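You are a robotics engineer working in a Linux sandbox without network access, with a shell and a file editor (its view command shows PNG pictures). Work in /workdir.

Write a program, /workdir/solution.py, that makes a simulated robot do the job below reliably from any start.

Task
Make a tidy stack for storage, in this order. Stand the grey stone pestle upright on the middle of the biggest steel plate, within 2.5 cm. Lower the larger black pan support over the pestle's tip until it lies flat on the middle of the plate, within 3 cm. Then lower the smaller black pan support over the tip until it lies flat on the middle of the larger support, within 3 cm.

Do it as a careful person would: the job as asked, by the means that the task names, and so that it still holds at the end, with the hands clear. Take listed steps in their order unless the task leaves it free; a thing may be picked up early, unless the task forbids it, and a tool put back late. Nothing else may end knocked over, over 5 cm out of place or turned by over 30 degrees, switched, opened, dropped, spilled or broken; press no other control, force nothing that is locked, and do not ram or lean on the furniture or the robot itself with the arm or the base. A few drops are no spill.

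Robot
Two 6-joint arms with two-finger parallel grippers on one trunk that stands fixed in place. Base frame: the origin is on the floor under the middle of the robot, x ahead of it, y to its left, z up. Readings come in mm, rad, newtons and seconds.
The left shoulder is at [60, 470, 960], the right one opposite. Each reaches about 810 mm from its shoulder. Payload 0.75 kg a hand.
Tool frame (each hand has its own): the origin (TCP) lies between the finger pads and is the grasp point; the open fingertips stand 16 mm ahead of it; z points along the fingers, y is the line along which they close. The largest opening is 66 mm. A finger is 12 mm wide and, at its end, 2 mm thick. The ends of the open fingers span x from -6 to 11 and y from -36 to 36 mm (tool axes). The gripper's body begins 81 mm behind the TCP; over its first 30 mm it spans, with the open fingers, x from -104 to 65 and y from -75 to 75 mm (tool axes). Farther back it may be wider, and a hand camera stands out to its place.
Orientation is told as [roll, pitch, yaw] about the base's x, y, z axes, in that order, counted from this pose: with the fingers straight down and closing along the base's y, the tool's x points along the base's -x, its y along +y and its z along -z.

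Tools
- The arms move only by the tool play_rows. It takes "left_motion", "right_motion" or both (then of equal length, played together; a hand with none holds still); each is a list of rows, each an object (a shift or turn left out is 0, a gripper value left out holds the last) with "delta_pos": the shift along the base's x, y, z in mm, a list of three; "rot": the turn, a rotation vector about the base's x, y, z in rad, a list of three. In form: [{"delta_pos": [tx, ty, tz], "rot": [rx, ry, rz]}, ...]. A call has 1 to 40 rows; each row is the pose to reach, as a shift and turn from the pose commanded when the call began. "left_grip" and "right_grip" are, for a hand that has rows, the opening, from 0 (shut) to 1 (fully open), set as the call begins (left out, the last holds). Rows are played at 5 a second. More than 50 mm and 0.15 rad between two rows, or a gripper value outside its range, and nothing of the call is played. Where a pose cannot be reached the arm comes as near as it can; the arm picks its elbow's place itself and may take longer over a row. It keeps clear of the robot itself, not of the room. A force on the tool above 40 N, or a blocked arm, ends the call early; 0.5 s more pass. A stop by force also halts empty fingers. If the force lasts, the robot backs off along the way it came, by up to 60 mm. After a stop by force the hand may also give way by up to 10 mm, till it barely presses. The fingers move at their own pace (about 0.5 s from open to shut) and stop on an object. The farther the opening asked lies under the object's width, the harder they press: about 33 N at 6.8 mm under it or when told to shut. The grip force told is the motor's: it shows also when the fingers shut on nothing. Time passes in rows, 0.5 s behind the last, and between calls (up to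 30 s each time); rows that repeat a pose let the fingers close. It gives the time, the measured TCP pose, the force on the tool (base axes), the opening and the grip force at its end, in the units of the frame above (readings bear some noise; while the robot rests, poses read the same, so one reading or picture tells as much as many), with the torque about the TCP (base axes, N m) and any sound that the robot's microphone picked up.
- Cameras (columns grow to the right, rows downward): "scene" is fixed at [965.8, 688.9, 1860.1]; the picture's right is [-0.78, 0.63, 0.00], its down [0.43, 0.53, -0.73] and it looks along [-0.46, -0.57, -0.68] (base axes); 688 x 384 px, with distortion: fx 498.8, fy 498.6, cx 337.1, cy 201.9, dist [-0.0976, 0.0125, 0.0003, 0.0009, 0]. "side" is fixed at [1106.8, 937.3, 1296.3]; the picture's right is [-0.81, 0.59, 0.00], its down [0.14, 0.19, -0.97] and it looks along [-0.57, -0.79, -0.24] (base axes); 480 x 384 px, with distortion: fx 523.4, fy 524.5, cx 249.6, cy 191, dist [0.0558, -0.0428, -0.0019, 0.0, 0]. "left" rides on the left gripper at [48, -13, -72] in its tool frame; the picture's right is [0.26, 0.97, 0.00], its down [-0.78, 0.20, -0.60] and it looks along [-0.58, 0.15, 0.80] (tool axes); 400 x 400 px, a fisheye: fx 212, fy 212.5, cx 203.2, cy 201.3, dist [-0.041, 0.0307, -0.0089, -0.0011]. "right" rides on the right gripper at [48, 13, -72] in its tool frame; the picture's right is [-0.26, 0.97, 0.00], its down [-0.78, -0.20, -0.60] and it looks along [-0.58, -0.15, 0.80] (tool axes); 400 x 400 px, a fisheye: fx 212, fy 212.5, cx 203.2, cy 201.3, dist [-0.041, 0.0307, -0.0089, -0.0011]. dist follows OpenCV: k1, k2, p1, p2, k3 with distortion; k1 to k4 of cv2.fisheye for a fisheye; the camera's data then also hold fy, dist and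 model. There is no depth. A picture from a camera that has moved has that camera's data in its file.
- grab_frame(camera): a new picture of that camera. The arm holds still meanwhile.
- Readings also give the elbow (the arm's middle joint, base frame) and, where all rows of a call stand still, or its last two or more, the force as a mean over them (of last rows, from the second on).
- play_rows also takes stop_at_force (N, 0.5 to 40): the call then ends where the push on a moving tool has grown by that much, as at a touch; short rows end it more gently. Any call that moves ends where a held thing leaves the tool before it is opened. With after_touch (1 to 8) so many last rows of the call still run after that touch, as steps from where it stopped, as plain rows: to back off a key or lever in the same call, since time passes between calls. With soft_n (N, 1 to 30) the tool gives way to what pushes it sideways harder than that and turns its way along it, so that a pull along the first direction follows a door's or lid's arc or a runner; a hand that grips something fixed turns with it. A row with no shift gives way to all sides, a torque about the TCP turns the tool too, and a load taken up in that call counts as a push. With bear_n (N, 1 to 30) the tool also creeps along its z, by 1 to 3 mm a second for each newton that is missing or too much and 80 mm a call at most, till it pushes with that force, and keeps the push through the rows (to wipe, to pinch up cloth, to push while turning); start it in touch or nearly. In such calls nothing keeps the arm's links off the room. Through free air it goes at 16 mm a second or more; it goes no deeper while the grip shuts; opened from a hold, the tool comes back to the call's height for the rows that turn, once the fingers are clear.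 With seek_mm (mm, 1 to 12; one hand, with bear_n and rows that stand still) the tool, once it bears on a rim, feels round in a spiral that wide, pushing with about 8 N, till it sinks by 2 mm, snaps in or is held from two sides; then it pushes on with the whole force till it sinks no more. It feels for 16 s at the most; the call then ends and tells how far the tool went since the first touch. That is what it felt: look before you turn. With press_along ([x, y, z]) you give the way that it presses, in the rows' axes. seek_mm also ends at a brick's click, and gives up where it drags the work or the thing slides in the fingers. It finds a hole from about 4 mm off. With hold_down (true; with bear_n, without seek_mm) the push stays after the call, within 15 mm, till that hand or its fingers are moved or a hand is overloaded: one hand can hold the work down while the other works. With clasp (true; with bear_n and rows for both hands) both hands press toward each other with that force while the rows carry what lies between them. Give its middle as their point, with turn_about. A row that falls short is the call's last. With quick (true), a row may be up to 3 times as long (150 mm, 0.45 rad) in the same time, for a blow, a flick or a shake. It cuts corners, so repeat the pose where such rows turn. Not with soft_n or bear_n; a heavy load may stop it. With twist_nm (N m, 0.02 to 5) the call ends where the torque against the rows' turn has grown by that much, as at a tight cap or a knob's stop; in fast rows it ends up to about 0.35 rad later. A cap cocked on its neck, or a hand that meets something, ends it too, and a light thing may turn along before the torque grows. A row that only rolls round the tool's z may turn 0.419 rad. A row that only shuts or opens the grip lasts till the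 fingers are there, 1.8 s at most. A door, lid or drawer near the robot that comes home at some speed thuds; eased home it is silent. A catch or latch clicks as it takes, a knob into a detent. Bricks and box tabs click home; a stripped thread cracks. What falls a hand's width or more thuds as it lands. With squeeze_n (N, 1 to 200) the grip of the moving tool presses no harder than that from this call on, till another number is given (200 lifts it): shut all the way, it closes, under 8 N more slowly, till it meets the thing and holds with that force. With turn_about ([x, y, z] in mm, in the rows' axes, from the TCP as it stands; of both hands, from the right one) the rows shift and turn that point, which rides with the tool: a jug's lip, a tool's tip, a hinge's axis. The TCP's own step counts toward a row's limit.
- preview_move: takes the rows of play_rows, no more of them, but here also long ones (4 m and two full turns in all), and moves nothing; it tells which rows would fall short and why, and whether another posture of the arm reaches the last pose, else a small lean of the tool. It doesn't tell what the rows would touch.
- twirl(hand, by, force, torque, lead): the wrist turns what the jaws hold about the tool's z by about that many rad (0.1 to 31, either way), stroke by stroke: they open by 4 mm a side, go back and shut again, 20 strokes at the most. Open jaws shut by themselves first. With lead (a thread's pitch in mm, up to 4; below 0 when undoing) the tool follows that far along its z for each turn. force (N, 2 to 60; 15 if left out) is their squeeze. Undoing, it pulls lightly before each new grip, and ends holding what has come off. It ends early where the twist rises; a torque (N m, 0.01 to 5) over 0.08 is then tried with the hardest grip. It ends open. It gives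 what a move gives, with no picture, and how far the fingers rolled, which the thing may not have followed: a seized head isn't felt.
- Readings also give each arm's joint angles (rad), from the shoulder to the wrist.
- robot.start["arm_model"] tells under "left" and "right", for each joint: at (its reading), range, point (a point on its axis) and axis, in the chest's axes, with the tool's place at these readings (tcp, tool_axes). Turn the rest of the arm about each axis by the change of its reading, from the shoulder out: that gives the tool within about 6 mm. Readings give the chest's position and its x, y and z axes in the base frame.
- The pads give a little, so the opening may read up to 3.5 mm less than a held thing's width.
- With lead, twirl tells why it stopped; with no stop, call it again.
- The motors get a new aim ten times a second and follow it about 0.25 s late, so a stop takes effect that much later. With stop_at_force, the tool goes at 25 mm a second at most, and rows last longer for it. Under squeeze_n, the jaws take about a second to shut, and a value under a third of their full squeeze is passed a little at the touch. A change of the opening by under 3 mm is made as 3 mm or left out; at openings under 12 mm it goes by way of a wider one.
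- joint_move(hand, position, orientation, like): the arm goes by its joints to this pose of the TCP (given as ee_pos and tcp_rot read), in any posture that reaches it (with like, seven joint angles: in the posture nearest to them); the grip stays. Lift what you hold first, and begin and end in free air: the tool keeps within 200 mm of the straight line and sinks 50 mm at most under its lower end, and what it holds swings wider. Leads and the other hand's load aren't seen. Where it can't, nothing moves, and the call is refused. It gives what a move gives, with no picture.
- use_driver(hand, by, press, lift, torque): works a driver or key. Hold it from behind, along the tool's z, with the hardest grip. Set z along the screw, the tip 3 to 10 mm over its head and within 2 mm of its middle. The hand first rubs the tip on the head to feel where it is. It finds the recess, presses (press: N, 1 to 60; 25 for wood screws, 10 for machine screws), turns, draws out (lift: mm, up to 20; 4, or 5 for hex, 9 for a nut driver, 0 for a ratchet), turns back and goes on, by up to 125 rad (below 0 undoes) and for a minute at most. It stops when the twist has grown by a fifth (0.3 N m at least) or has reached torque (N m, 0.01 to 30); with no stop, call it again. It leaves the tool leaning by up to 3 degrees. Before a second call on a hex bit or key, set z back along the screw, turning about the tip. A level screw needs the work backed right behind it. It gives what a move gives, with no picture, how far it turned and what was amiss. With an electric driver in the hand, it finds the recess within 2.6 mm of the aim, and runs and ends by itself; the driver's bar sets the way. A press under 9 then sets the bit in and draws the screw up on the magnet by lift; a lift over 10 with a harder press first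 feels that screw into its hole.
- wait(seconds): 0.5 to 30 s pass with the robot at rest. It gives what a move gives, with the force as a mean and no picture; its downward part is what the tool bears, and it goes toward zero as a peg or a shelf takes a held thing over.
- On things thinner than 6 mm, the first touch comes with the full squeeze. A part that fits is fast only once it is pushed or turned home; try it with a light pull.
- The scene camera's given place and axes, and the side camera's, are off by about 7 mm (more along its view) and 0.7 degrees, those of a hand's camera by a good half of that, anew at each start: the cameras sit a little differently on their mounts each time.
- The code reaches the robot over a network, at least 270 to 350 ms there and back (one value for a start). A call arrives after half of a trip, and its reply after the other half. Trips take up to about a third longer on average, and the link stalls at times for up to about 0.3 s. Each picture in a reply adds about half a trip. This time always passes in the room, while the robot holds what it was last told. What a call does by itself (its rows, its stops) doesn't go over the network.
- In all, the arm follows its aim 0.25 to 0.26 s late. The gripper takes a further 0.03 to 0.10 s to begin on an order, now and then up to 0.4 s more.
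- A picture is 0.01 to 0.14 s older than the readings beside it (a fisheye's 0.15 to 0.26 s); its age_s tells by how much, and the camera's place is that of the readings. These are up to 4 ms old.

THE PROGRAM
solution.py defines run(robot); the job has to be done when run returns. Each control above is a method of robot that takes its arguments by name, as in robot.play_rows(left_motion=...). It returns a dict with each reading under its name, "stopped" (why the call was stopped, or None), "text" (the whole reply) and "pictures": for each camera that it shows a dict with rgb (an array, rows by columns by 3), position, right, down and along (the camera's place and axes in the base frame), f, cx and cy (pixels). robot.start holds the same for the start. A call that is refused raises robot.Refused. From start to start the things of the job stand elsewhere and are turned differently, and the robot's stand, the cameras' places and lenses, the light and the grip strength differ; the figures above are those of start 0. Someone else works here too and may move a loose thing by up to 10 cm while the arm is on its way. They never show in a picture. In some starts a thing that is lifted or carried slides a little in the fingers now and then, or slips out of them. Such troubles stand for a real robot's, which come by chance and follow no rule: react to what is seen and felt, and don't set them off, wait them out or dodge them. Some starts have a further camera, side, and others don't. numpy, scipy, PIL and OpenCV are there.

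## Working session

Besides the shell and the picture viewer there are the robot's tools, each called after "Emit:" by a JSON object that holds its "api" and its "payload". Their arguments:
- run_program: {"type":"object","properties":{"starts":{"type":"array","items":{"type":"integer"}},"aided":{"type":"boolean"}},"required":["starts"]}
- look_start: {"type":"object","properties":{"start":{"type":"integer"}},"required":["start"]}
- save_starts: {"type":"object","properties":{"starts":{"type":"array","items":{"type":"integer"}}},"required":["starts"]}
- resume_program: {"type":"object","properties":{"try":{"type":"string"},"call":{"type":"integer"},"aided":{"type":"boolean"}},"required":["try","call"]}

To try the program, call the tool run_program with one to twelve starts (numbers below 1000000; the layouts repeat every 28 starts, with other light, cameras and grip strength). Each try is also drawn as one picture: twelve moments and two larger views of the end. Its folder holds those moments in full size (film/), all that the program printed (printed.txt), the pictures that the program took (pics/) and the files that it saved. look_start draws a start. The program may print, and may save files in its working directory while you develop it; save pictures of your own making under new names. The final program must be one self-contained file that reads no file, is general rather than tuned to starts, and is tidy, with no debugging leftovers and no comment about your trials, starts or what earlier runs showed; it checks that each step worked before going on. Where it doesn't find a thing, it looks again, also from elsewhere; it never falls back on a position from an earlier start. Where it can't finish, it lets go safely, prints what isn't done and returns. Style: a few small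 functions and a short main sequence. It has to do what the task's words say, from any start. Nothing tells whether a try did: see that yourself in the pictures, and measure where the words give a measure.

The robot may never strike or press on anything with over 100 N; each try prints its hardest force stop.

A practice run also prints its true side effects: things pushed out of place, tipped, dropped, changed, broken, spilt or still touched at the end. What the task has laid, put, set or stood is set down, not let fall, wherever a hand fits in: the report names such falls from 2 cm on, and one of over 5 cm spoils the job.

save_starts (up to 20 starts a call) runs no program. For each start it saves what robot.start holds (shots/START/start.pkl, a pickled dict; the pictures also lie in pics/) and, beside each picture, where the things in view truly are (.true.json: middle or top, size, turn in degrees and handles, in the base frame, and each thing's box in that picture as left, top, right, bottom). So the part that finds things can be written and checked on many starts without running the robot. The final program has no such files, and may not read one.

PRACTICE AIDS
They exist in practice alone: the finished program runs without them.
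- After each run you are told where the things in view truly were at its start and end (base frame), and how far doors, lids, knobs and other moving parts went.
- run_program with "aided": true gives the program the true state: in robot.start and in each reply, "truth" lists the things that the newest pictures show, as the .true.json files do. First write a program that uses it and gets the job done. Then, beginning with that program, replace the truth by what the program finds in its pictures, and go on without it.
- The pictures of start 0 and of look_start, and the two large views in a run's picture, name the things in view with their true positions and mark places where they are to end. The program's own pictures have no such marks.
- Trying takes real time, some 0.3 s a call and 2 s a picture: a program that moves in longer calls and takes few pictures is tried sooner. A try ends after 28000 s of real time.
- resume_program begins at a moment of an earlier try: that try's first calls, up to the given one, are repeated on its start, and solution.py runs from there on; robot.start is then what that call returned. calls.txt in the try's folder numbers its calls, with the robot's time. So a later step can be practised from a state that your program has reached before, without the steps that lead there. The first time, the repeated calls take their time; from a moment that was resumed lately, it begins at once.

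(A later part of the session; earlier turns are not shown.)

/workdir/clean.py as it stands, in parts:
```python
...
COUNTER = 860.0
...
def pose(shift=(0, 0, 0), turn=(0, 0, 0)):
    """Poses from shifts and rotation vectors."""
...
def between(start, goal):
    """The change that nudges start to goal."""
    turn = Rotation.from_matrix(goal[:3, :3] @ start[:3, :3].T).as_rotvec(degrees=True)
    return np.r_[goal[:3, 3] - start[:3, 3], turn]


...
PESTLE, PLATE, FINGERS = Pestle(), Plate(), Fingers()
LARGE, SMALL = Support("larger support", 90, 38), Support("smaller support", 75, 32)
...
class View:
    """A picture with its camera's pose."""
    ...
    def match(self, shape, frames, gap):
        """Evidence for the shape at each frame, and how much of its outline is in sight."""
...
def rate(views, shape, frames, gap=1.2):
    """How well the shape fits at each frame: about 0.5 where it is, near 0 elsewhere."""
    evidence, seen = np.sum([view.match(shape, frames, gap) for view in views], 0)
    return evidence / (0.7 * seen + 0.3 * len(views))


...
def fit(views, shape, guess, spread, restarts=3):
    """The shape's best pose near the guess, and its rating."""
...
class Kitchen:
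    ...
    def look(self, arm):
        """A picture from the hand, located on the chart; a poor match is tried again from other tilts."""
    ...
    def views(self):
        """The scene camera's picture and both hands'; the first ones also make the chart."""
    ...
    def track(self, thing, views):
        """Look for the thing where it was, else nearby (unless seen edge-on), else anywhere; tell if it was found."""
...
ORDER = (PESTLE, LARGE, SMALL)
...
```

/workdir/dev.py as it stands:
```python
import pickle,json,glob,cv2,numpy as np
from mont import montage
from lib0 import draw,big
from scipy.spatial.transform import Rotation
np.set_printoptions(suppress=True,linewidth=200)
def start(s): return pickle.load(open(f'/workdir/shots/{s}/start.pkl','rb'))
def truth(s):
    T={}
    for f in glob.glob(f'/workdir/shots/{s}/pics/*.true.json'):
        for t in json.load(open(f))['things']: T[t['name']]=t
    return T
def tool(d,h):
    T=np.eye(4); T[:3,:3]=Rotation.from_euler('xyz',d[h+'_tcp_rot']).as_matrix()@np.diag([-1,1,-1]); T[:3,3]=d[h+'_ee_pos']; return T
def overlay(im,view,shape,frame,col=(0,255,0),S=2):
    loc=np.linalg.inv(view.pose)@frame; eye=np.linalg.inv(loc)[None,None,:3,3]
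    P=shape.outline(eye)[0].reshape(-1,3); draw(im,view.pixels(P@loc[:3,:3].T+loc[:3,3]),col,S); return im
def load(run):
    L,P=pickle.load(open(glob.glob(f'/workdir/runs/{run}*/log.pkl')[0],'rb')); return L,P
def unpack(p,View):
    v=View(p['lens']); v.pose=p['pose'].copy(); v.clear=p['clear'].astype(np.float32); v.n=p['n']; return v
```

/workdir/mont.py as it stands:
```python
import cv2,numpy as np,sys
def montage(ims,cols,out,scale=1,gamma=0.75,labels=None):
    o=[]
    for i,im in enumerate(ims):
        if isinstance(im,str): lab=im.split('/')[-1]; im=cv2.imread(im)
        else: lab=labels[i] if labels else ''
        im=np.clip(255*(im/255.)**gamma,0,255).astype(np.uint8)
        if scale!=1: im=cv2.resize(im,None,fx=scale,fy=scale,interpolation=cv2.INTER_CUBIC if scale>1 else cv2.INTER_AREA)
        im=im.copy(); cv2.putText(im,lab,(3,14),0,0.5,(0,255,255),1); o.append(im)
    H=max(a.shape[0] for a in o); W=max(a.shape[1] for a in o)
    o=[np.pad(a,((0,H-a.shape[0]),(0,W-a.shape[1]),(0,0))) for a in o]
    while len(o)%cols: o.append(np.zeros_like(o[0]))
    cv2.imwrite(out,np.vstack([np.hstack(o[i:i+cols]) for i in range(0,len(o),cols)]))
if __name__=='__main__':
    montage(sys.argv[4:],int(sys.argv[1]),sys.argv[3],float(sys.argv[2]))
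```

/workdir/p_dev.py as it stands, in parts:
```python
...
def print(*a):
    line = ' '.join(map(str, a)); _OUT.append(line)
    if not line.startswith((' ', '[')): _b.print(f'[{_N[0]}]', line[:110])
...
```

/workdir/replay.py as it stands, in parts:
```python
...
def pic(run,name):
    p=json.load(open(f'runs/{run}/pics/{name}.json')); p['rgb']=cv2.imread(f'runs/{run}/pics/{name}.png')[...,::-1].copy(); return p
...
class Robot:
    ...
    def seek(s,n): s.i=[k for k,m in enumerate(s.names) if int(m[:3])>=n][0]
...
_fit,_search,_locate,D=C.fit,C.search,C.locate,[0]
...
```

View /workdir/runs/031_start70048/film.png

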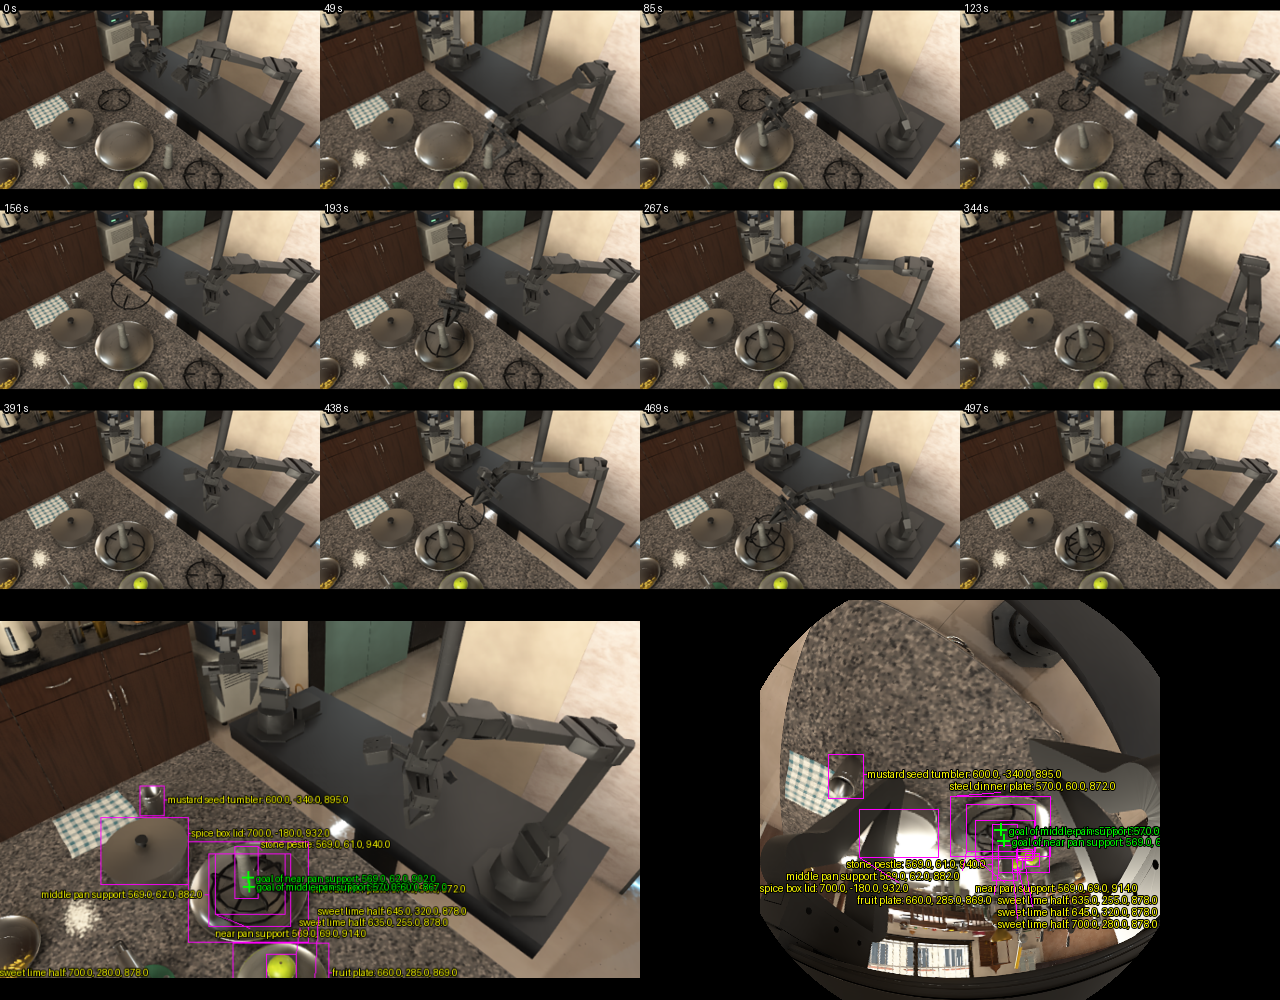

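Emit:
{"api": "run_program", "payload": {"starts": [70028,70029,70030,70031,70032,70033,70034,70035,70036,70037,70040,70041]}}

```text
start 70028: the program ran to its end; ended at 312 s after 150 calls; force stops 0; side effects: none; picture: runs/032_start70028/film.png
truly, at the start (base frame, mm): stone pestle middle [392.0, 122.0, 936.0], turned -16.0 degrees; steel dinner plate middle [570.0, 10.0, 872.0], turned 90.0 degrees; middle pan support middle [425.0, -334.0, 878.0], turned -90.0 degrees; near pan support middle [461.0, 263.0, 878.0], turned 3.0 degrees; mustard seed tumbler middle [600.0, -390.0, 895.0], turned -90.0 degrees; fifth top prep drawer middle [440.0, -305.0, 717.0], slid to 0.0 (shut 0.0, open 290.0); spice box lid middle [700.0, -230.0, 932.0], turned -90.0 degrees; fourth top prep drawer middle [440.0, 165.0, 717.0], slid to 0.0 (shut 0.0, open 290.0); round spice box middle [700.0, -230.0, 888.0], turned -90.0 degrees; sweet lime half middle [635.0, 205.0, 878.0], turned -90.0 degrees
truly, at the end (base frame, mm): stone pestle middle [572.0, 14.0, 940.0], turned -37.0 degrees; steel dinner plate middle [570.0, 10.0, 872.0], turned 90.0 degrees; middle pan support middle [573.0, 15.0, 882.0], turned -21.0 degrees; near pan support middle [572.0, 17.0, 914.0], turned -64.0 degrees; mustard seed tumbler middle [600.0, -390.0, 895.0], turned -90.0 degrees; sweet lime half middle [635.0, 205.0, 878.0], turned -90.0 degrees; sweet lime half middle [645.0, 270.0, 878.0], turned -90.0 degrees; spice box lid middle [700.0, -230.0, 932.0], turned -90.0 degrees; fruit plate middle [660.0, 235.0, 869.0], turned -90.0 degrees
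truly, parts that move: fifth top prep drawer slides from 0 (shut) to 290 (open) mm: 0 at the start, 0 to 0 on the way, 0 at the end; fourth top prep drawer slides from 0 (shut) to 290 (open) mm: 0 at the start, 0 to 0 on the way, 0 at the end; coconut scraper crank turns from 0 (shut) to 360 (open) degrees: 0 at the start, 0 to 0 on the way, 0 at the end; fourth middle prep drawer slides from 0 (shut) to 290 (open) mm: 0 at the start, 0 to 0 on the way, 0 at the end
The stack is complete.

start 70029: the program ran to its end; ended at 342 s after 160 calls; force stops 0; side effects: none; picture: runs/032_start70029/film.png
truly, at the start (base frame, mm): stone pestle middle [335.0, 133.0, 936.0], turned -77.0 degrees; steel dinner plate middle [570.0, 10.0, 872.0], turned 90.0 degrees; middle pan support middle [448.0, -277.0, 878.0], turned 0.0 degrees; near pan support middle [413.0, 305.0, 878.0], turned -8.0 degrees; sweet lime half middle [635.0, 205.0, 878.0], turned -90.0 degrees; fourth top prep drawer middle [440.0, 165.0, 717.0], slid to 0.0 (shut 0.0, open 290.0); sweet lime half middle [645.0, 270.0, 878.0], turned -90.0 degrees; fifth top prep drawer middle [440.0, -305.0, 717.0], slid to 0.0 (shut 0.0, open 290.0); mustard seed tumbler middle [600.0, -390.0, 895.0], turned -90.0 degrees; fruit plate middle [660.0, 235.0, 869.0], turned -90.0 degrees; spice box lid middle [700.0, -230.0, 932.0], turned -90.0 degrees; round spice box middle [700.0, -230.0, 888.0], turned -90.0 degrees; sweet lime half middle [700.0, 230.0, 878.0], turned -90.0 degrees
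truly, at the end (base frame, mm): stone pestle middle [566.0, 8.0, 940.0], turned -102.0 degrees; steel dinner plate middle [570.0, 10.0, 872.0], turned 90.0 degrees; middle pan support middle [569.0, 9.0, 882.0], turned 65.0 degrees; near pan support middle [560.0, 6.0, 914.0], turned -65.0 degrees; mustard seed tumbler middle [600.0, -390.0, 895.0], turned -90.0 degrees; spice box lid middle [700.0, -230.0, 932.0], turned -90.0 degrees; sweet lime half middle [635.0, 205.0, 878.0], turned -90.0 degrees; sweet lime half middle [645.0, 270.0, 878.0], turned -90.0 degrees
truly, parts that move: fourth top prep drawer slides from 0 (shut) to 290 (open) mm: 0 at the start, 0 to 0 on the way, 0 at the end; fifth top prep drawer slides from 0 (shut) to 290 (open) mm: 0 at the start, 0 to 0 on the way, 0 at the end; coconut scraper crank turns from 0 (shut) to 360 (open) degrees: 0 at the start, 0 to 0 on the way, 0 at the end; fifth middle prep drawer slides from 0 (shut) to 290 (open) mm: 0 at the start, 0 to 0 on the way, 0 at the end; third top prep drawer slides from 0 (shut) to 290 (open) mm: 0 at the start, 0 to 0 on the way, 0 at the end; fourth middle prep drawer slides from 0 (shut) to 290 (open) mm: 0 at the start, 0 to 0 on the way, 0 at the end
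The stack is complete.

start 70030: the program ran to its end; ended at 317 s after 150 calls; force stops 0; side effects: none; picture: runs/032_start70030/film.png
truly, at the start (base frame, mm): stone pestle middle [378.0, 122.0, 936.0], turned 140.0 degrees; steel dinner plate middle [570.0, 10.0, 872.0], turned 90.0 degrees; middle pan support middle [438.0, -371.0, 878.0], turned -174.0 degrees; near pan support middle [385.0, 308.0, 878.0], turned 3.0 degrees; fourth top prep drawer middle [440.0, 165.0, 717.0], slid to 0.0 (shut 0.0, open 290.0); sweet lime half middle [635.0, 205.0, 878.0], turned -90.0 degrees; fifth top prep drawer middle [440.0, -305.0, 717.0], slid to 0.0 (shut 0.0, open 290.0)
truly, at the end (base frame, mm): stone pestle middle [568.0, 7.0, 940.0], turned 111.0 degrees; steel dinner plate middle [570.0, 10.0, 872.0], turned 90.0 degrees; middle pan support middle [567.0, 10.0, 882.0], turned -116.0 degrees; near pan support middle [564.0, 7.0, 914.0], turned -65.0 degrees; mustard seed tumbler middle [600.0, -390.0, 895.0], turned -90.0 degrees; sweet lime half middle [635.0, 205.0, 878.0], turned -90.0 degrees; sweet lime half middle [645.0, 270.0, 878.0], turned -90.0 degrees; fifth top prep drawer middle [440.0, -305.0, 717.0], slid to 0.0 (shut 0.0, open 290.0); fruit plate middle [660.0, 235.0, 869.0], turned -90.0 degrees; spice box lid middle [700.0, -230.0, 932.0], turned -90.0 degrees
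truly, parts that move: fourth top prep drawer slides from 0 (shut) to 290 (open) mm: 0 at the start, 0 to 0 on the way, 0 at the end; fifth top prep drawer slides from 0 (shut) to 290 (open) mm: 0 at the start, 0 to 0 on the way, 0 at the end; coconut scraper crank turns from 0 (shut) to 360 (open) degrees: 0 at the start, 0 to 0 on the way, 0 at the end; fifth middle prep drawer slides from 0 (shut) to 290 (open) mm: 0 at the start, 0 to 0 on the way, 0 at the end
The stack is complete.

start 70031: the program ran to its end; ended at 308 s after 153 calls; force stops 0; side effects: none; picture: runs/032_start70031/film.png
truly, at the start (base frame, mm): stone pestle middle [340.0, 104.0, 936.0], turned -75.0 degrees; steel dinner plate middle [570.0, 60.0, 872.0], turned 90.0 degrees; middle pan support middle [419.0, -309.0, 878.0], turned 40.0 degrees; near pan support middle [434.0, 499.0, 878.0], turned -76.0 degrees; fourth top prep drawer middle [440.0, 215.0, 717.0], slid to 0.0 (shut 0.0, open 290.0); fifth top prep drawer middle [440.0, -255.0, 717.0], slid to 0.0 (shut 0.0, open 290.0); sweet lime half middle [635.0, 255.0, 878.0], turned -90.0 degrees
truly, at the end (base frame, mm): stone pestle middle [571.0, 55.0, 940.0], turned -91.0 degrees; steel dinner plate middle [570.0, 60.0, 872.0], turned 90.0 degrees; middle pan support middle [573.0, 54.0, 882.0], turned 76.0 degrees; near pan support middle [569.0, 56.0, 914.0], turned -54.0 degrees; mustard seed tumbler middle [600.0, -340.0, 895.0], turned -90.0 degrees; sweet lime half middle [635.0, 255.0, 878.0], turned -90.0 degrees; sweet lime half middle [645.0, 320.0, 878.0], turned -90.0 degrees; fruit plate middle [660.0, 285.0, 869.0], turned -90.0 degrees; spice box lid middle [700.0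, -180.0, 932.0], turned -90.0 degrees
truly, parts that move: fourth top prep drawer slides from 0 (shut) to 290 (open) mm: 0 at the start, 0 to 0 on the way, 0 at the end; fifth top prep drawer slides from 0 (shut) to 290 (open) mm: 0 at the start, 0 to 0 on the way, 0 at the end; coconut scraper crank turns from 0 (shut) to 360 (open) degrees: 0 at the start, 0 to 0 on the way, 0 at the end; third top prep drawer slides from 0 (shut) to 290 (open) mm: 0 at the start, 0 to 0 on the way, 0 at the end
The stack is complete.

start 70032: the program ran to its end; ended at 316 s after 146 calls; force stops 0; side effects: none; picture: runs/032_start70032/film.png
truly, at the start (base frame, mm): stone pestle middle [323.0, 125.0, 936.0], turned -99.0 degrees; steel dinner plate middle [570.0, 10.0, 872.0], turned 90.0 degrees; middle pan support middle [417.0, -330.0, 878.0], turned 176.0 degrees; near pan support middle [391.0, 321.0, 878.0], turned 133.0 degrees; fourth top prep drawer middle [440.0, 165.0, 717.0], slid to 0.0 (shut 0.0, open 290.0); sweet lime half middle [635.0, 205.0, 878.0], turned -90.0 degrees
truly, at the end (base frame, mm): stone pestle middle [568.0, 10.0, 940.0], turned -125.0 degrees; steel dinner plate middle [570.0, 10.0, 872.0], turned 90.0 degrees; middle pan support middle [570.0, 10.0, 882.0], turned -111.0 degrees; near pan support middle [566.0, 9.0, 914.0], turned -154.0 degrees; mustard seed tumbler middle [600.0, -390.0, 895.0], turned -90.0 degrees; sweet lime half middle [635.0, 205.0, 878.0], turned -90.0 degrees; sweet lime half middle [645.0, 270.0, 878.0], turned -90.0 degrees; spice box lid middle [700.0, -230.0, 932.0], turned -90.0 degrees; fruit plate middle [660.0, 235.0, 869.0], turned -90.0 degrees
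truly, parts that move: fourth top prep drawer slides from 0 (shut) to 290 (open) mm: 0 at the start, 0 to 0 on the way, 0 at the end; fifth top prep drawer slides from 0 (shut) to 290 (open) mm: 0 at the start, 0 to 0 on the way, 0 at the end; coconut scraper crank turns from 0 (shut) to 360 (open) degrees: 0 at the start, 0 to 0 on the way, 0 at the end
The stack is complete.

start 70033: the program ran to its end; ended at 330 s after 157 calls; force stops 0; side effects: none; picture: runs/032_start70033/film.png
truly, at the start (base frame, mm): stone pestle middle [395.0, -17.0, 936.0], turned -33.0 degrees; steel dinner plate middle [620.0, -40.0, 872.0], turned 90.0 degrees; middle pan support middle [503.0, -398.0, 878.0], turned -177.0 degrees; near pan support middle [419.0, 291.0, 878.0], turned -89.0 degrees; fourth top prep drawer middle [490.0, 115.0, 717.0], slid to 0.0 (shut 0.0, open 290.0); mustard seed tumbler middle [650.0, -440.0, 895.0], turned -90.0 degrees; fifth top prep drawer middle [490.0, -355.0, 717.0], slid to 0.0 (shut 0.0, open 290.0)
truly, at the end (base frame, mm): stone pestle middle [622.0, -45.0, 940.0], turned -8.0 degrees; steel dinner plate middle [620.0, -40.0, 872.0], turned 90.0 degrees; middle pan support middle [622.0, -43.0, 882.0], turned -114.0 degrees; near pan support middle [618.0, -44.0, 914.0], turned -168.0 degrees; mustard seed tumbler middle [650.0, -440.0, 895.0], turned -90.0 degrees; fifth top prep drawer middle [490.0, -355.0, 717.0], slid to 0.0 (shut 0.0, open 290.0)
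truly, parts that move: fourth top prep drawer slides from 0 (shut) to 290 (open) mm: 0 at the start, 0 to 0 on the way, 0 at the end; fifth top prep drawer slides from 0 (shut) to 290 (open) mm: 0 at the start, 0 to 0 on the way, 0 at the end; coconut scraper crank turns from 0 (shut) to 360 (open) degrees: 0 at the start, 0 to 0 on the way, 0 at the end; fifth middle prep drawer slides from 0 (shut) to 290 (open) mm: 0 at the start, 0 to 0 on the way, 0 at the end; third top prep drawer slides from 0 (shut) to 290 (open) mm: 0 at the start, 0 to 0 on the way, 0 at the end; fourth middle prep drawer slides from 0 (shut) to 290 (open) mm: 0 at the start, 0 to 0 on the way, 0 at the end
The stack is complete.

start 70034: the program ran to its end; ended at 317 s after 152 calls; force stops 0; side effects: none; picture: runs/032_start70034/film.png
truly, at the start (base frame, mm): stone pestle middle [389.0, 25.0, 936.0], turned -92.0 degrees; steel dinner plate middle [570.0, 10.0, 872.0], turned 90.0 degrees; middle pan support middle [420.0, -257.0, 878.0], turned 168.0 degrees; near pan support middle [447.0, 407.0, 878.0], turned 78.0 degrees; fourth top prep drawer middle [440.0, 165.0, 717.0], slid to 0.0 (shut 0.0, open 290.0)
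truly, at the end (base frame, mm): stone pestle middle [569.0, 8.0, 940.0], turned -118.0 degrees; steel dinner plate middle [570.0, 10.0, 872.0], turned 90.0 degrees; middle pan support middle [571.0, 6.0, 882.0], turned -114.0 degrees; near pan support middle [567.0, 10.0, 914.0], turned 25.0 degrees; mustard seed tumbler middle [600.0, -390.0, 895.0], turned -90.0 degrees; sweet lime half middle [635.0, 205.0, 878.0], turned -90.0 degrees; sweet lime half middle [645.0, 270.0, 878.0], turned -90.0 degrees; spice box lid middle [700.0, -230.0, 932.0], turned -90.0 degrees; fruit plate middle [660.0, 235.0, 869.0], turned -90.0 degrees
truly, parts that move: fourth top prep drawer slides from 0 (shut) to 290 (open) mm: 0 at the start, 0 to 0 on the way, 0 at the end; fifth top prep drawer slides from 0 (shut) to 290 (open) mm: 0 at the start, 0 to 0 on the way, 0 at the end; coconut scraper crank turns from 0 (shut) to 360 (open) degrees: 0 at the start, 0 to 0 on the way, 0 at the end; fifth middle prep drawer slides from 0 (shut) to 290 (open) mm: 0 at the start, 0 to 0 on the way, 0 at the end; third top prep drawer slides from 0 (shut) to 290 (open) mm: 0 at the start, 0 to 0 on the way, 0 at the end
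The stack is complete.

start 70035: the program ran to its end; ended at 298 s after 141 calls; force stops 0; side effects: none; picture: runs/032_start70035/film.png
truly, at the start (base frame, mm): stone pestle middle [321.0, 238.0, 936.0], turned 47.0 degrees; steel dinner plate middle [570.0, 10.0, 872.0], turned 90.0 degrees; middle pan support middle [398.0, -315.0, 878.0], turned -46.0 degrees; near pan support middle [478.0, 422.0, 878.0], turned 92.0 degrees; fourth top prep drawer middle [440.0, 165.0, 717.0], slid to 0.0 (shut 0.0, open 290.0); sweet lime half middle [635.0, 205.0, 878.0], turned -90.0 degrees
truly, at the end (base frame, mm): stone pestle middle [570.0, 8.0, 940.0], turned 21.0 degrees; steel dinner plate middle [570.0, 10.0, 872.0], turned 90.0 degrees; middle pan support middle [571.0, 8.0, 882.0], turned -110.0 degrees; near pan support middle [572.0, 12.0, 914.0], turned 115.0 degrees; mustard seed tumbler middle [600.0, -390.0, 895.0], turned -90.0 degrees; sweet lime half middle [635.0, 205.0, 878.0], turned -90.0 degrees; sweet lime half middle [645.0, 270.0, 878.0], turned -90.0 degrees; fifth top prep drawer middle [440.0, -305.0, 717.0], slid to 0.0 (shut 0.0, open 290.0); fruit plate middle [660.0, 235.0, 869.0], turned -90.0 degrees
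truly, parts that move: fourth top prep drawer slides from 0 (shut) to 290 (open) mm: 0 at the start, 0 to 0 on the way, 0 at the end; fifth top prep drawer slides from 0 (shut) to 290 (open) mm: 0 at the start, 0 to 0 on the way, 0 at the end; coconut scraper crank turns from 0 (shut) to 360 (open) degrees: 0 at the start, 0 to 0 on the way, 0 at the end
The stack is complete.

start 70036: the program ran to its end; ended at 303 s after 146 calls; force stops 0; side effects: none; picture: runs/032_start70036/film.png
truly, at the start (base frame, mm): stone pestle middle [379.0, 30.0, 936.0], turned 172.0 degrees; steel dinner plate middle [570.0, 10.0, 872.0], turned 90.0 degrees; middle pan support middle [439.0, -338.0, 878.0], turned -14.0 degrees; near pan support middle [430.0, 378.0, 878.0], turned -133.0 degrees; fourth top prep drawer middle [440.0, 165.0, 717.0], slid to 0.0 (shut 0.0, open 290.0); fifth top prep drawer middle [440.0, -305.0, 717.0], slid to 0.0 (shut 0.0, open 290.0); mustard seed tumbler middle [600.0, -390.0, 895.0], turned -90.0 degrees; spice box lid middle [700.0, -230.0, 932.0], turned -90.0 degrees; sweet lime half middle [635.0, 205.0, 878.0], turned -90.0 degrees; round spice box middle [700.0, -230.0, 888.0], turned -90.0 degrees
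truly, at the end (base frame, mm): stone pestle middle [568.0, 7.0, 940.0], turned 143.0 degrees; steel dinner plate middle [570.0, 10.0, 872.0], turned 90.0 degrees; middle pan support middle [571.0, 4.0, 882.0], turned 69.0 degrees; near pan support middle [567.0, 11.0, 914.0], turned -66.0 degrees; mustard seed tumbler middle [600.0, -390.0, 895.0], turned -90.0 degrees; sweet lime half middle [635.0, 205.0, 878.0], turned -90.0 degrees; sweet lime half middle [645.0, 270.0, 878.0], turned -90.0 degrees; spice box lid middle [700.0, -230.0, 932.0], turned -90.0 degrees; fruit plate middle [660.0, 235.0, 869.0], turned -90.0 degrees
truly, parts that move: fourth top prep drawer slides from 0 (shut) to 290 (open) mm: 0 at the start, 0 to 0 on the way, 0 at the end; fifth top prep drawer slides from 0 (shut) to 290 (open) mm: 0 at the start, 0 to 0 on the way, 0 at the end; coconut scraper crank turns from 0 (shut) to 360 (open) degrees: 0 at the start, 0 to 0 on the way, 0 at the end
The stack is complete.

start 70037: the program ran to its end; ended at 324 s after 154 calls; force stops 0; side effects: none; picture: runs/032_start70037/film.png
truly, at the start (base frame, mm): stone pestle middle [337.0, 77.0, 936.0], turned -167.0 degrees; steel dinner plate middle [570.0, 10.0, 872.0], turned 90.0 degrees; middle pan support middle [456.0, -386.0, 878.0], turned 4.0 degrees; near pan support middle [402.0, 323.0, 878.0], turned 96.0 degrees; fifth top prep drawer middle [440.0, -305.0, 717.0], slid to 0.0 (shut 0.0, open 290.0); mustard seed tumbler middle [600.0, -390.0, 895.0], turned -90.0 degrees; fourth top prep drawer middle [440.0, 165.0, 717.0], slid to 0.0 (shut 0.0, open 290.0); spice box lid middle [700.0, -230.0, 932.0], turned -90.0 degrees;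 sweet lime half middle [635.0, 205.0, 878.0], turned -90.0 degrees; round spice box middle [700.0, -230.0, 888.0], turned -90.0 degrees
truly, at the end (base frame, mm): stone pestle middle [570.0, 10.0, 940.0], turned 168.0 degrees; steel dinner plate middle [570.0, 10.0, 872.0], turned 90.0 degrees; middle pan support middle [573.0, 8.0, 882.0], turned 72.0 degrees; near pan support middle [575.0, 15.0, 914.0], turned 26.0 degrees; mustard seed tumbler middle [600.0, -390.0, 895.0], turned -90.0 degrees; sweet lime half middle [635.0, 205.0, 878.0], turned -90.0 degrees; sweet lime half middle [645.0, 270.0, 878.0], turned -90.0 degrees; spice box lid middle [700.0, -230.0, 932.0], turned -90.0 degrees; fruit plate middle [660.0, 235.0, 869.0], turned -90.0 degrees
truly, parts that move: fifth top prep drawer slides from 0 (shut) to 290 (open) mm: 0 at the start, 0 to 0 on the way, 0 at the end; fourth top prep drawer slides from 0 (shut) to 290 (open) mm: 0 at the start, 0 to 0 on the way, 0 at the end; coconut scraper crank turns from 0 (shut) to 360 (open) degrees: 0 at the start, 0 to 0 on the way, 0 at the end; fourth middle prep drawer slides from 0 (shut) to 290 (open) mm: 0 at the start, 0 to 0 on the way, 0 at the end
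The stack is complete.

start 70040: the program ran to its end; ended at 312 s after 91 calls; force stops 0; side effects: none; picture: runs/032_start70040/film.png
truly, at the start (base frame, mm): stone pestle middle [388.0, 225.0, 936.0], turned -84.0 degrees; steel dinner plate middle [570.0, 60.0, 872.0], turned 90.0 degrees; middle pan support middle [396.0, -302.0, 878.0], turned 91.0 degrees; near pan support middle [433.0, 353.0, 878.0], turned -95.0 degrees; third top prep drawer middle [440.0, 685.0, 717.0], slid to 0.0 (shut 0.0, open 290.0); large dough ball middle [646.0, 778.0, 876.0]; dough plate middle [670.0, 750.0, 869.0], turned -90.0 degrees; stone mortar middle [650.0, 540.0, 903.0], turned -90.0 degrees; small dough ball middle [687.0, 708.0, 874.0]; fifth top prep drawer middle [440.0, -255.0, 717.0], slid to 0.0 (shut 0.0, open 290.0); mustard seed tumbler middle [600.0, -340.0, 895.0], turned -90.0 degrees
truly, at the end (base frame, mm): stone pestle middle [388.0, 225.0, 936.0], turned -84.0 degrees; steel dinner plate middle [570.0, 60.0, 872.0], turned 90.0 degrees; middle pan support middle [396.0, -302.0, 878.0], turned 91.0 degrees; near pan support middle [433.0, 353.0, 878.0], turned -95.0 degrees; mustard seed tumbler middle [600.0, -340.0, 895.0], turned -90.0 degrees; sweet lime half middle [635.0, 255.0, 878.0], turned -90.0 degrees; sweet lime half middle [645.0, 320.0, 878.0], turned -90.0 degrees; fruit plate middle [660.0, 285.0, 869.0], turned -90.0 degrees; spice box lid middle [700.0, -180.0, 932.0], turned -90.0 degrees; sweet lime half middle [700.0, 280.0, 878.0], turned -90.0 degrees
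truly, parts that move: third top prep drawer slides from 0 (shut) to 290 (open) mm: 0 at the start, 0 to 0 on the way, 0 at the end; fifth top prep drawer slides from 0 (shut) to 290 (open) mm: 0 at the start, 0 to 0 on the way, 0 at the end; fourth top prep drawer slides from 0 (shut) to 290 (open) mm: 0 at the start, 0 to 0 on the way, 0 at the end; coffee mill crank turns from 0 (shut) to 360 (open) degrees: 0 at the start, 0 to 0 on the way, 0 at the end
Setback: the pestle is no longer under the hand
Setback: the pestle is no longer under the hand
Setback: the pestle is no longer under the hand
Setback: the pestle is no longer under the hand
Setback: the pestle is no longer under the hand
Setback: the pestle is no longer under the hand
Setback: the pestle is no longer under the hand
Setback: the pestle is no longer under the hand
Setback: the pestle has been moved
Setback: the pestle is no longer under the hand
Setback: the pestle is no longer under the hand
Setback: the pestle is no longer under the hand
Setback: the pestle is no longer under the hand
Setback: the pestle is no longer under the hand
Not done: pestle, larger support, smaller support

start 70041: the program ran to its end; ended at 315 s after 150 calls; force stops 0; side effects: none; picture: runs/032_start70041/film.png
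truly, at the start (base frame, mm): stone pestle middle [506.0, 197.0, 936.0], turned 14.0 degrees; steel dinner plate middle [570.0, 10.0, 872.0], turned 90.0 degrees; middle pan support middle [408.0, -276.0, 878.0], turned 107.0 degrees; near pan support middle [433.0, 348.0, 878.0], turned 82.0 degrees; large dough ball middle [647.0, 728.0, 876.0]; dough plate middle [670.0, 700.0, 869.0], turned -90.0 degrees; small dough ball middle [687.0, 658.0, 874.0]; mustard seed tumbler middle [600.0, -390.0, 895.0], turned -90.0 degrees; stone mortar middle [650.0, 490.0, 903.0], turned -90.0 degrees; spice box lid middle [700.0, -230.0, 932.0], turned -90.0 degrees; fifth top prep drawer middle [440.0, -305.0, 717.0], slid to 0.0 (shut 0.0, open 290.0)
truly, at the end (base frame, mm): stone pestle middle [566.0, 10.0, 940.0], turned -11.0 degrees; steel dinner plate middle [570.0, 10.0, 872.0], turned 90.0 degrees; middle pan support middle [567.0, 10.0, 882.0], turned 159.0 degrees; near pan support middle [569.0, 13.0, 914.0], turned 31.0 degrees; mustard seed tumbler middle [600.0, -390.0, 895.0], turned -90.0 degrees; sweet lime half middle [635.0, 205.0, 878.0], turned -90.0 degrees; sweet lime half middle [645.0, 270.0, 878.0], turned -90.0 degrees; fruit plate middle [660.0, 235.0, 869.0], turned -90.0 degrees; spice box lid middle [700.0, -230.0, 932.0], turned -90.0 degrees
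truly, parts that move: fifth top prep drawer slides from 0 (shut) to 290 (open) mm: 0 at the start, 0 to 0 on the way, 0 at the end; fourth top prep drawer slides from 0 (shut) to 290 (open) mm: 0 at the start, 0 to 0 on the way, 0 at the end; coconut scraper crank turns from 0 (shut) to 360 (open) degrees: 0 at the start, 0 to 0 on the way, 0 at the end; fifth middle prep drawer slides from 0 (shut) to 290 (open) mm: 0 at the start, 0 to 0 on the way, 0 at the end; third top prep drawer slides from 0 (shut) to 290 (open) mm: 0 at the start, 0 to 0 on the way, 0 at the end; fourth middle prep drawer slides from 0 (shut) to 290 (open) mm: 0 at the start, 0 to 0 on the way, 0 at the end
The stack is complete.
```

```bash
cd /workdir && ls runs/032_start70040/pics | grep png | tr '\n' ' ' | cut -c1-600; cat > rp40.py <<'E'
from replay import *
import replay
R=Robot('032_start70040'); replay.R=R
replay.D[0]+=1; K=Kitchen(R); replay.D[0]-=1
R.arms={a.side:a for a in K.arms}; R.seek(1); vs=K.views()
for t in (PLATE,*ORDER): K.track(t,vs)
print('scene pose change',between(View(pic(R.run,'000_scene')).pose,K.scene_pose))
for k in range(6):
    n=R.names[R.i]
    if n.endswith('scene'): vs=K.views(); K.track(PESTLE,vs)
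    else: K.track(PESTLE,[K.look(R.arms[n[4:]])])
E
python3 rp40.py 2>&1 | cut -c1-150; python3 - <<'E'
import cv2,numpy as np,glob
r='runs/032_start70040/pics/'
fs=sorted(glob.glob(r+'*.png'))[4:]
im=[cv2.imread(f) for f in fs[:7]]
top=np.hstack([cv2.resize(im[0],(800,447)),cv2.resize(im[1],(447,447))])
bot=np.hstack([cv2.resize(i,(415,415)) for i in (im[2],im[5],im[6])]); bot=np.pad(bot,((0,0),(0,top.shape[1]-bot.shape[1]),(0,0)))
cv2.imwrite('v40.png',np.vstack([top,bot])); print(fs[:7])
E
```

```text
000_left.png 000_right.png 000_scene.png 000_side.png 004_scene.png 005_left.png 006_right.png 007_left.png 008_right.png 012_left.png 015_scene.png 016_left.png 017_right.png 020_left.png 023_scene.png 024_left.png 025_right.png 028_left.png 031_scene.png 032_left.png 033_right.png 036_left.png 039_scene.png 040_left.png 041_right.png 044_left.png 047_scene.png 048_left.png 049_right.png 052_left.png 054_scene.png 055_left.png 056_right.png 059_left.png 061_scene.png 062_left.png 063_right.png 066_left.png 068_scene.png 069_left.png 070_right.png 073_left.png 075_scene.png 076_left.png 077_ri
  006_right locate n=547 [ 2.4 14.4  4.1  2.9  1.   2.7] z=329
  006_right locate n=514 [ 3.1  5.2 -0.5 -1.9  0.1  2. ] z=321
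  007_left locate n=554 [ 0.  -0.2  0.   0.  -0.   0. ] z=322
  008_right locate n=534 [-0.1 -0.1  0.1  0.  -0.   0. ] z=315
   search plate 0.54 [564.1  60.3 857.7]
   search pestle 0.34 [781.8 598.8 860.5]
   search larger 0.39 [ 391.3 -298.3  858.3]
   search smalle 0.35 [428.3 350.1 859.4]
scene pose change [ -5.1   1.7 -15.8  -0.2  -0.1  -0. ]
  012_left locate n=46 [-6.4 -8.8  1.8 -2.7  0.8 -0.6] z=243
  012_left locate n=46 [-5.5 -8.4  2.8 -2.8  1.1 -0.6] z=244
  012_left locate n=45 [-5.1 -8.4  3.  -2.8  1.1 -0.6] z=244
   fit pestle 0.13 [781.4 609.  860. ] t0 moved [-0.3 10.2 -0.5 -0.   0.   0. ]
   search pestle 0.18 [778.  571.3 859.3]
  016_left locate n=563 [ 4.9  6.3  1.9  2.8 -0.4  0.4] z=323
  017_right locate n=536 [ 0.3 -0.1  0.1 -0.   0.  -0. ] z=317
   fit pestle 0.34 [782.  598.8 860.4] t0 moved [ 0.2 -0.  -0.1  0.   0.  -0. ]
  020_left locate n=44 [-6.4 -9.   1.  -2.7  0.1 -0.3] z=250
  020_left locate n=44 [-4.7 -8.5  2.8 -2.8  0.6 -0.4] z=252
  020_left locate n=44 [-4.5 -8.5  3.1 -2.8  0.6 -0.3] z=252
   fit pestle 0.12 [782.1 609.3 860.3] t0 moved [ 0.1 10.6 -0.1  0.   0.   0. ]
   search pestle 0.17 [777.1 571.3 860.2]
  024_left locate n=564 [ 6.   6.6  2.8  2.7 -0.1  0.3] z=323
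  025_right locate n=536 [-0.2 -0.  -0.2  0.  -0.   0. ] z=317
   fit pestle 0.33 [782.1 598.8 860.1] t0 moved [ 0.1  0.  -0.3  0.  -0.   0. ]
  028_left locate n=43 [-5.9 -8.9  1.3 -2.7  0.3 -0.3] z=249
  028_left locate n=43 [-5.9 -8.9  1.3 -2.7  0.2 -0.3] z=249
  028_left locate n=44 [-3.  -7.8  4.7 -2.8  1.  -0.4] z=253
   fit pestle 0.16 [777.8 610.3 858.8] t0 moved [-4.4 11.5 -1.3 -0.  -0.  -0. ]
   search pestle 0.18 [691.8 651.  861.6]
  032_left locate n=565 [ 4.8  7.1  2.5  2.7 -0.2  0.3] z=322
  033_right locate n=529 [ 0.1  0.   0.2 -0.   0.  -0. ] z=318
   fit pestle 0.33 [782.3 599.3 859.6] t0 moved [ 0.2  0.5 -0.4  0.   0.  -0. ]
['runs/032_start70040/pics/004_scene.png', 'runs/032_start70040/pics/005_left.png', 'runs/032_start70040/pics/006_right.png', 'runs/032_start70040/pics/007_left.png', 'runs/032_start70040/pics/008_right.png', 'runs/032_start70040/pics/012_left.png', 'runs/032_start70040/pics/015_scene.png']
```

View /workdir/v40.png

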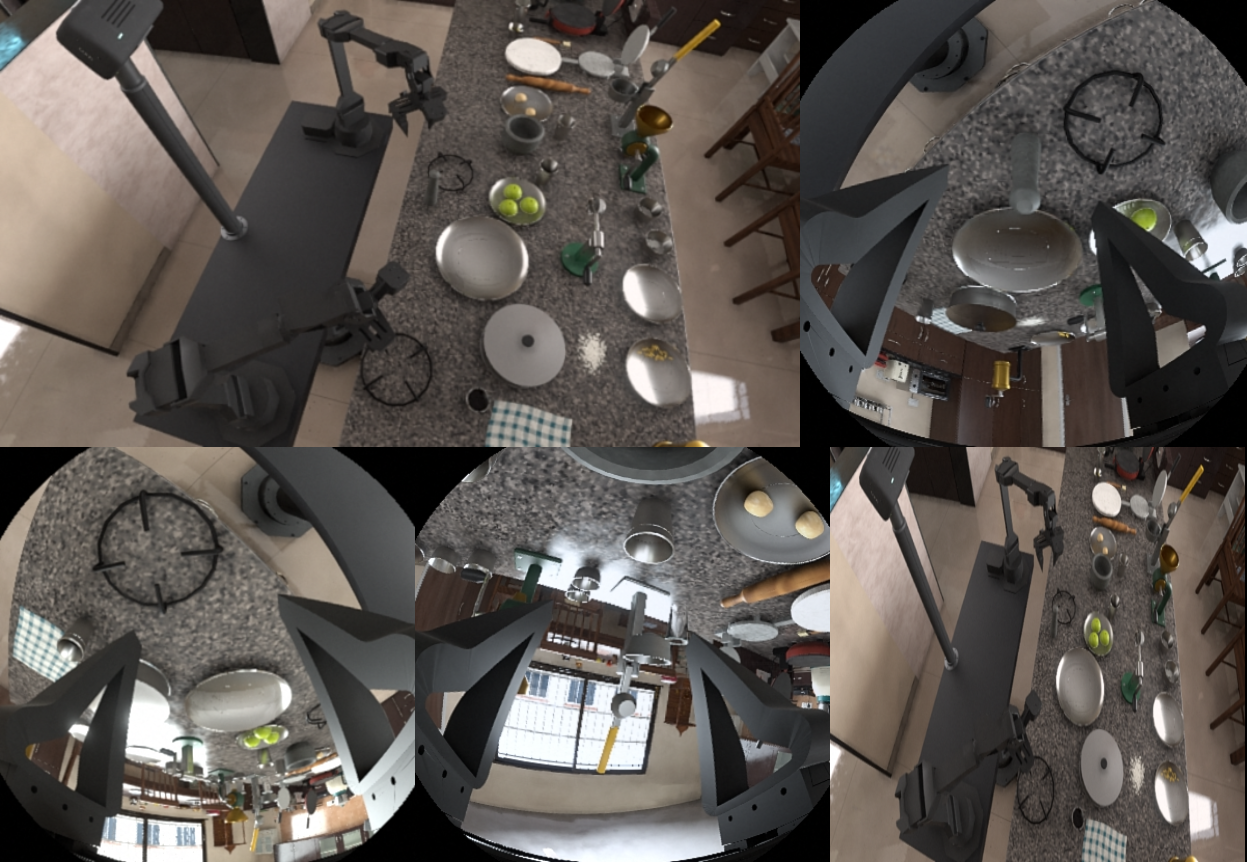

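```bash
cd /workdir && cat > mg.py <<'E'
import sys,glob,os,re,pickle
import replay
from replay import *
from dev import truth
C.fit,C.search,C.locate=replay._fit,replay._search,replay._locate
NM={'stone pestle': PESTLE, 'steel dinner plate': PLATE, 'middle pan support': LARGE, 'near pan support': SMALL}
runs=sorted(os.path.basename(d) for p in ('019','020','023','026','031','032') for d in glob.glob(f'runs/{p}_*'))
os.makedirs('vw',exist_ok=True)
for run in runs[int(sys.argv[1])::2]:
    R=Robot(run); K=Kitchen(R); R.arms={a.side:a for a in K.arms}; R.seek(1); vs=K.views()
    T=truth(int(run.split('start')[1])%28)
    for v in vs: v.blurred={}
    pickle.dump(([(v.lens,v.pose,v.clear>0) for v in vs],{t.name:T[n] for n,t in NM.items()}),open(f'vw/{run}.pkl','wb'))
E
(OMP_NUM_THREADS=1 python3 mg.py 0 & OMP_NUM_THREADS=1 python3 mg.py 1; wait); ls vw | wc -l
cat > mg2.py <<'E'
import sys,glob,pickle
import clean as C
from clean import *
def load(f):
    P,T=pickle.load(open(f,'rb')); vs=[]
    for lens,p,c in P:
        v=View(lens); v.pose=p; v.clear=np.float32(c); vs.append(v)
    return vs,T
if __name__=='__main__':
  for f in sorted(glob.glob('vw/*.pkl'))[int(sys.argv[1])::2]:
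    vs,T=load(f); t=PESTLE; c=np.array(T[t.name]['centre'][:2])
    x,y=np.mgrid[280:780:6,-620:700:6].reshape(2,-1); fr=pose(np.c_[x,y,0*x+COUNTER])
    r=np.concatenate([rate(vs,t,p,2.5) for p in np.array_split(fr,20)]); cand=[]
    for k in range(8):
        i=np.argmax(r); c0=r[i]; r[np.hypot(x-x[i],y-y[i])<15]=-1
        p=fit(vs,t,fr[i],(4,4,1,0,0,0),1)[0]; p,q=fit(vs,t,p,(2,2,1,0,0,2),1); cand.append((k,c0,q,p))
    tp,tr=fit(vs,t,pose((*c,COUNTER)),(4,4,1,0,0,0))
    good=[a for a in cand if norm(a[3][:2,3]-c)<15]; bad=max([a for a in cand if norm(a[3][:2,3]-c)>25],key=lambda a:a[2])
    per=lambda p:' '.join('%.2f/%.1f'%(e[0],s[0]) for e,s in (v.match(t,p[None],1.2) for v in vs))
    print(f"{tr-bad[2]:.2f} {f[3:-4]} true {tr:.2f} rank {good[0][0] if good else -1} [{per(tp)}] false {bad[2]:.2f} {bad[3][:2,3].round()} [{per(bad[3])}]",flush=True)
E
(OMP_NUM_THREADS=1 python3 mg2.py 0 > a0.txt & OMP_NUM_THREADS=1 python3 mg2.py 1 > a1.txt; wait); cat a0.txt a1.txt | sort -n | head -14; cat a0.txt a1.txt | awk '{print $6}' | sort | uniq -c; cat a0.txt a1.txt | sort -k4 -n | head -4
```

```text
72
0.01 032_start70040 true 0.35 rank -1 [0.46/1.0 0.34/1.0 0.00/0.0] false 0.34 [782. 599.] [0.34/1.0 0.00/0.0 0.44/1.0]
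0.05 031_start70046 true 0.33 rank 0 [0.29/1.0 0.33/1.0 0.37/1.0] false 0.28 [ 303. -358.] [0.35/1.0 0.00/0.0 0.29/1.0]
0.05 032_start70036 true 0.33 rank 2 [0.41/1.0 0.24/0.5 0.00/0.0] false 0.28 [780. 561.] [0.23/1.0 0.00/0.0 0.42/1.0]
0.06 026_start70018 true 0.36 rank 1 [0.38/1.0 0.35/1.0 0.34/1.0] false 0.30 [ 315. -315.] [0.34/1.0 0.00/0.0 0.34/1.0]
0.07 019_start119 true 0.33 rank 0 [0.50/1.0 0.26/1.0 0.00/0.0] false 0.26 [781. 548.] [0.00/0.0 0.00/0.0 0.41/1.0]
0.07 020_start5621 true 0.33 rank 0 [0.51/1.0 0.03/0.1 0.00/0.0] false 0.26 [370.  54.] [0.42/1.0 0.08/0.5 0.03/0.2]
0.07 026_start70011 true 0.36 rank 2 [0.46/1.0 0.22/0.5 0.02/0.1] false 0.28 [608. 249.] [0.37/1.0 0.00/0.0 0.28/1.0]
0.07 031_start70050 true 0.33 rank 0 [0.54/1.0 0.00/0.0 0.00/0.0] false 0.26 [615. 127.] [0.32/1.0 0.20/1.0 0.27/1.0]
0.09 020_start5618 true 0.36 rank 0 [0.38/1.0 0.36/1.0 0.35/1.0] false 0.28 [ 305. -359.] [0.36/1.0 0.00/0.0 0.28/1.0]
0.09 020_start5619 true 0.37 rank 1 [0.49/1.0 0.37/1.0 0.00/0.0] false 0.29 [357. 213.] [0.38/1.0 0.28/1.0 0.00/0.0]
0.09 020_start5622 true 0.34 rank 1 [0.53/1.0 0.03/0.0 0.00/0.0] false 0.25 [590. 213.] [0.35/1.0 0.00/0.0 0.23/1.0]
0.09 023_start70026 true 0.40 rank 0 [0.63/1.0 0.00/0.0 0.00/0.0] false 0.31 [406. -37.] [0.45/1.0 0.10/0.5 0.15/0.5]
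0.09 026_start70012 true 0.37 rank 0 [0.54/1.0 0.32/1.0 0.00/0.0] false 0.28 [778. 593.] [0.00/0.0 0.00/0.0 0.45/1.0]
0.09 026_start70014 true 0.39 rank 0 [0.52/1.0 0.26/0.6 0.00/0.0] false 0.29 [786. 558.] [0.18/0.7 0.00/0.0 0.44/1.0]
      1 -1
     65 0
      3 1
      3 2
0.05 031_start70046 true 0.33 rank 0 [0.29/1.0 0.33/1.0 0.37/1.0] false 0.28 [ 303. -358.] [0.35/1.0 0.00/0.0 0.29/1.0]
0.05 032_start70036 true 0.33 rank 2 [0.41/1.0 0.24/0.5 0.00/0.0] false 0.28 [780. 561.] [0.23/1.0 0.00/0.0 0.42/1.0]
0.07 019_start119 true 0.33 rank 0 [0.50/1.0 0.26/1.0 0.00/0.0] false 0.26 [781. 548.] [0.00/0.0 0.00/0.0 0.41/1.0]
0.07 020_start5621 true 0.33 rank 0 [0.51/1.0 0.03/0.1 0.00/0.0] false 0.26 [370.  54.] [0.42/1.0 0.08/0.5 0.03/0.2]
```

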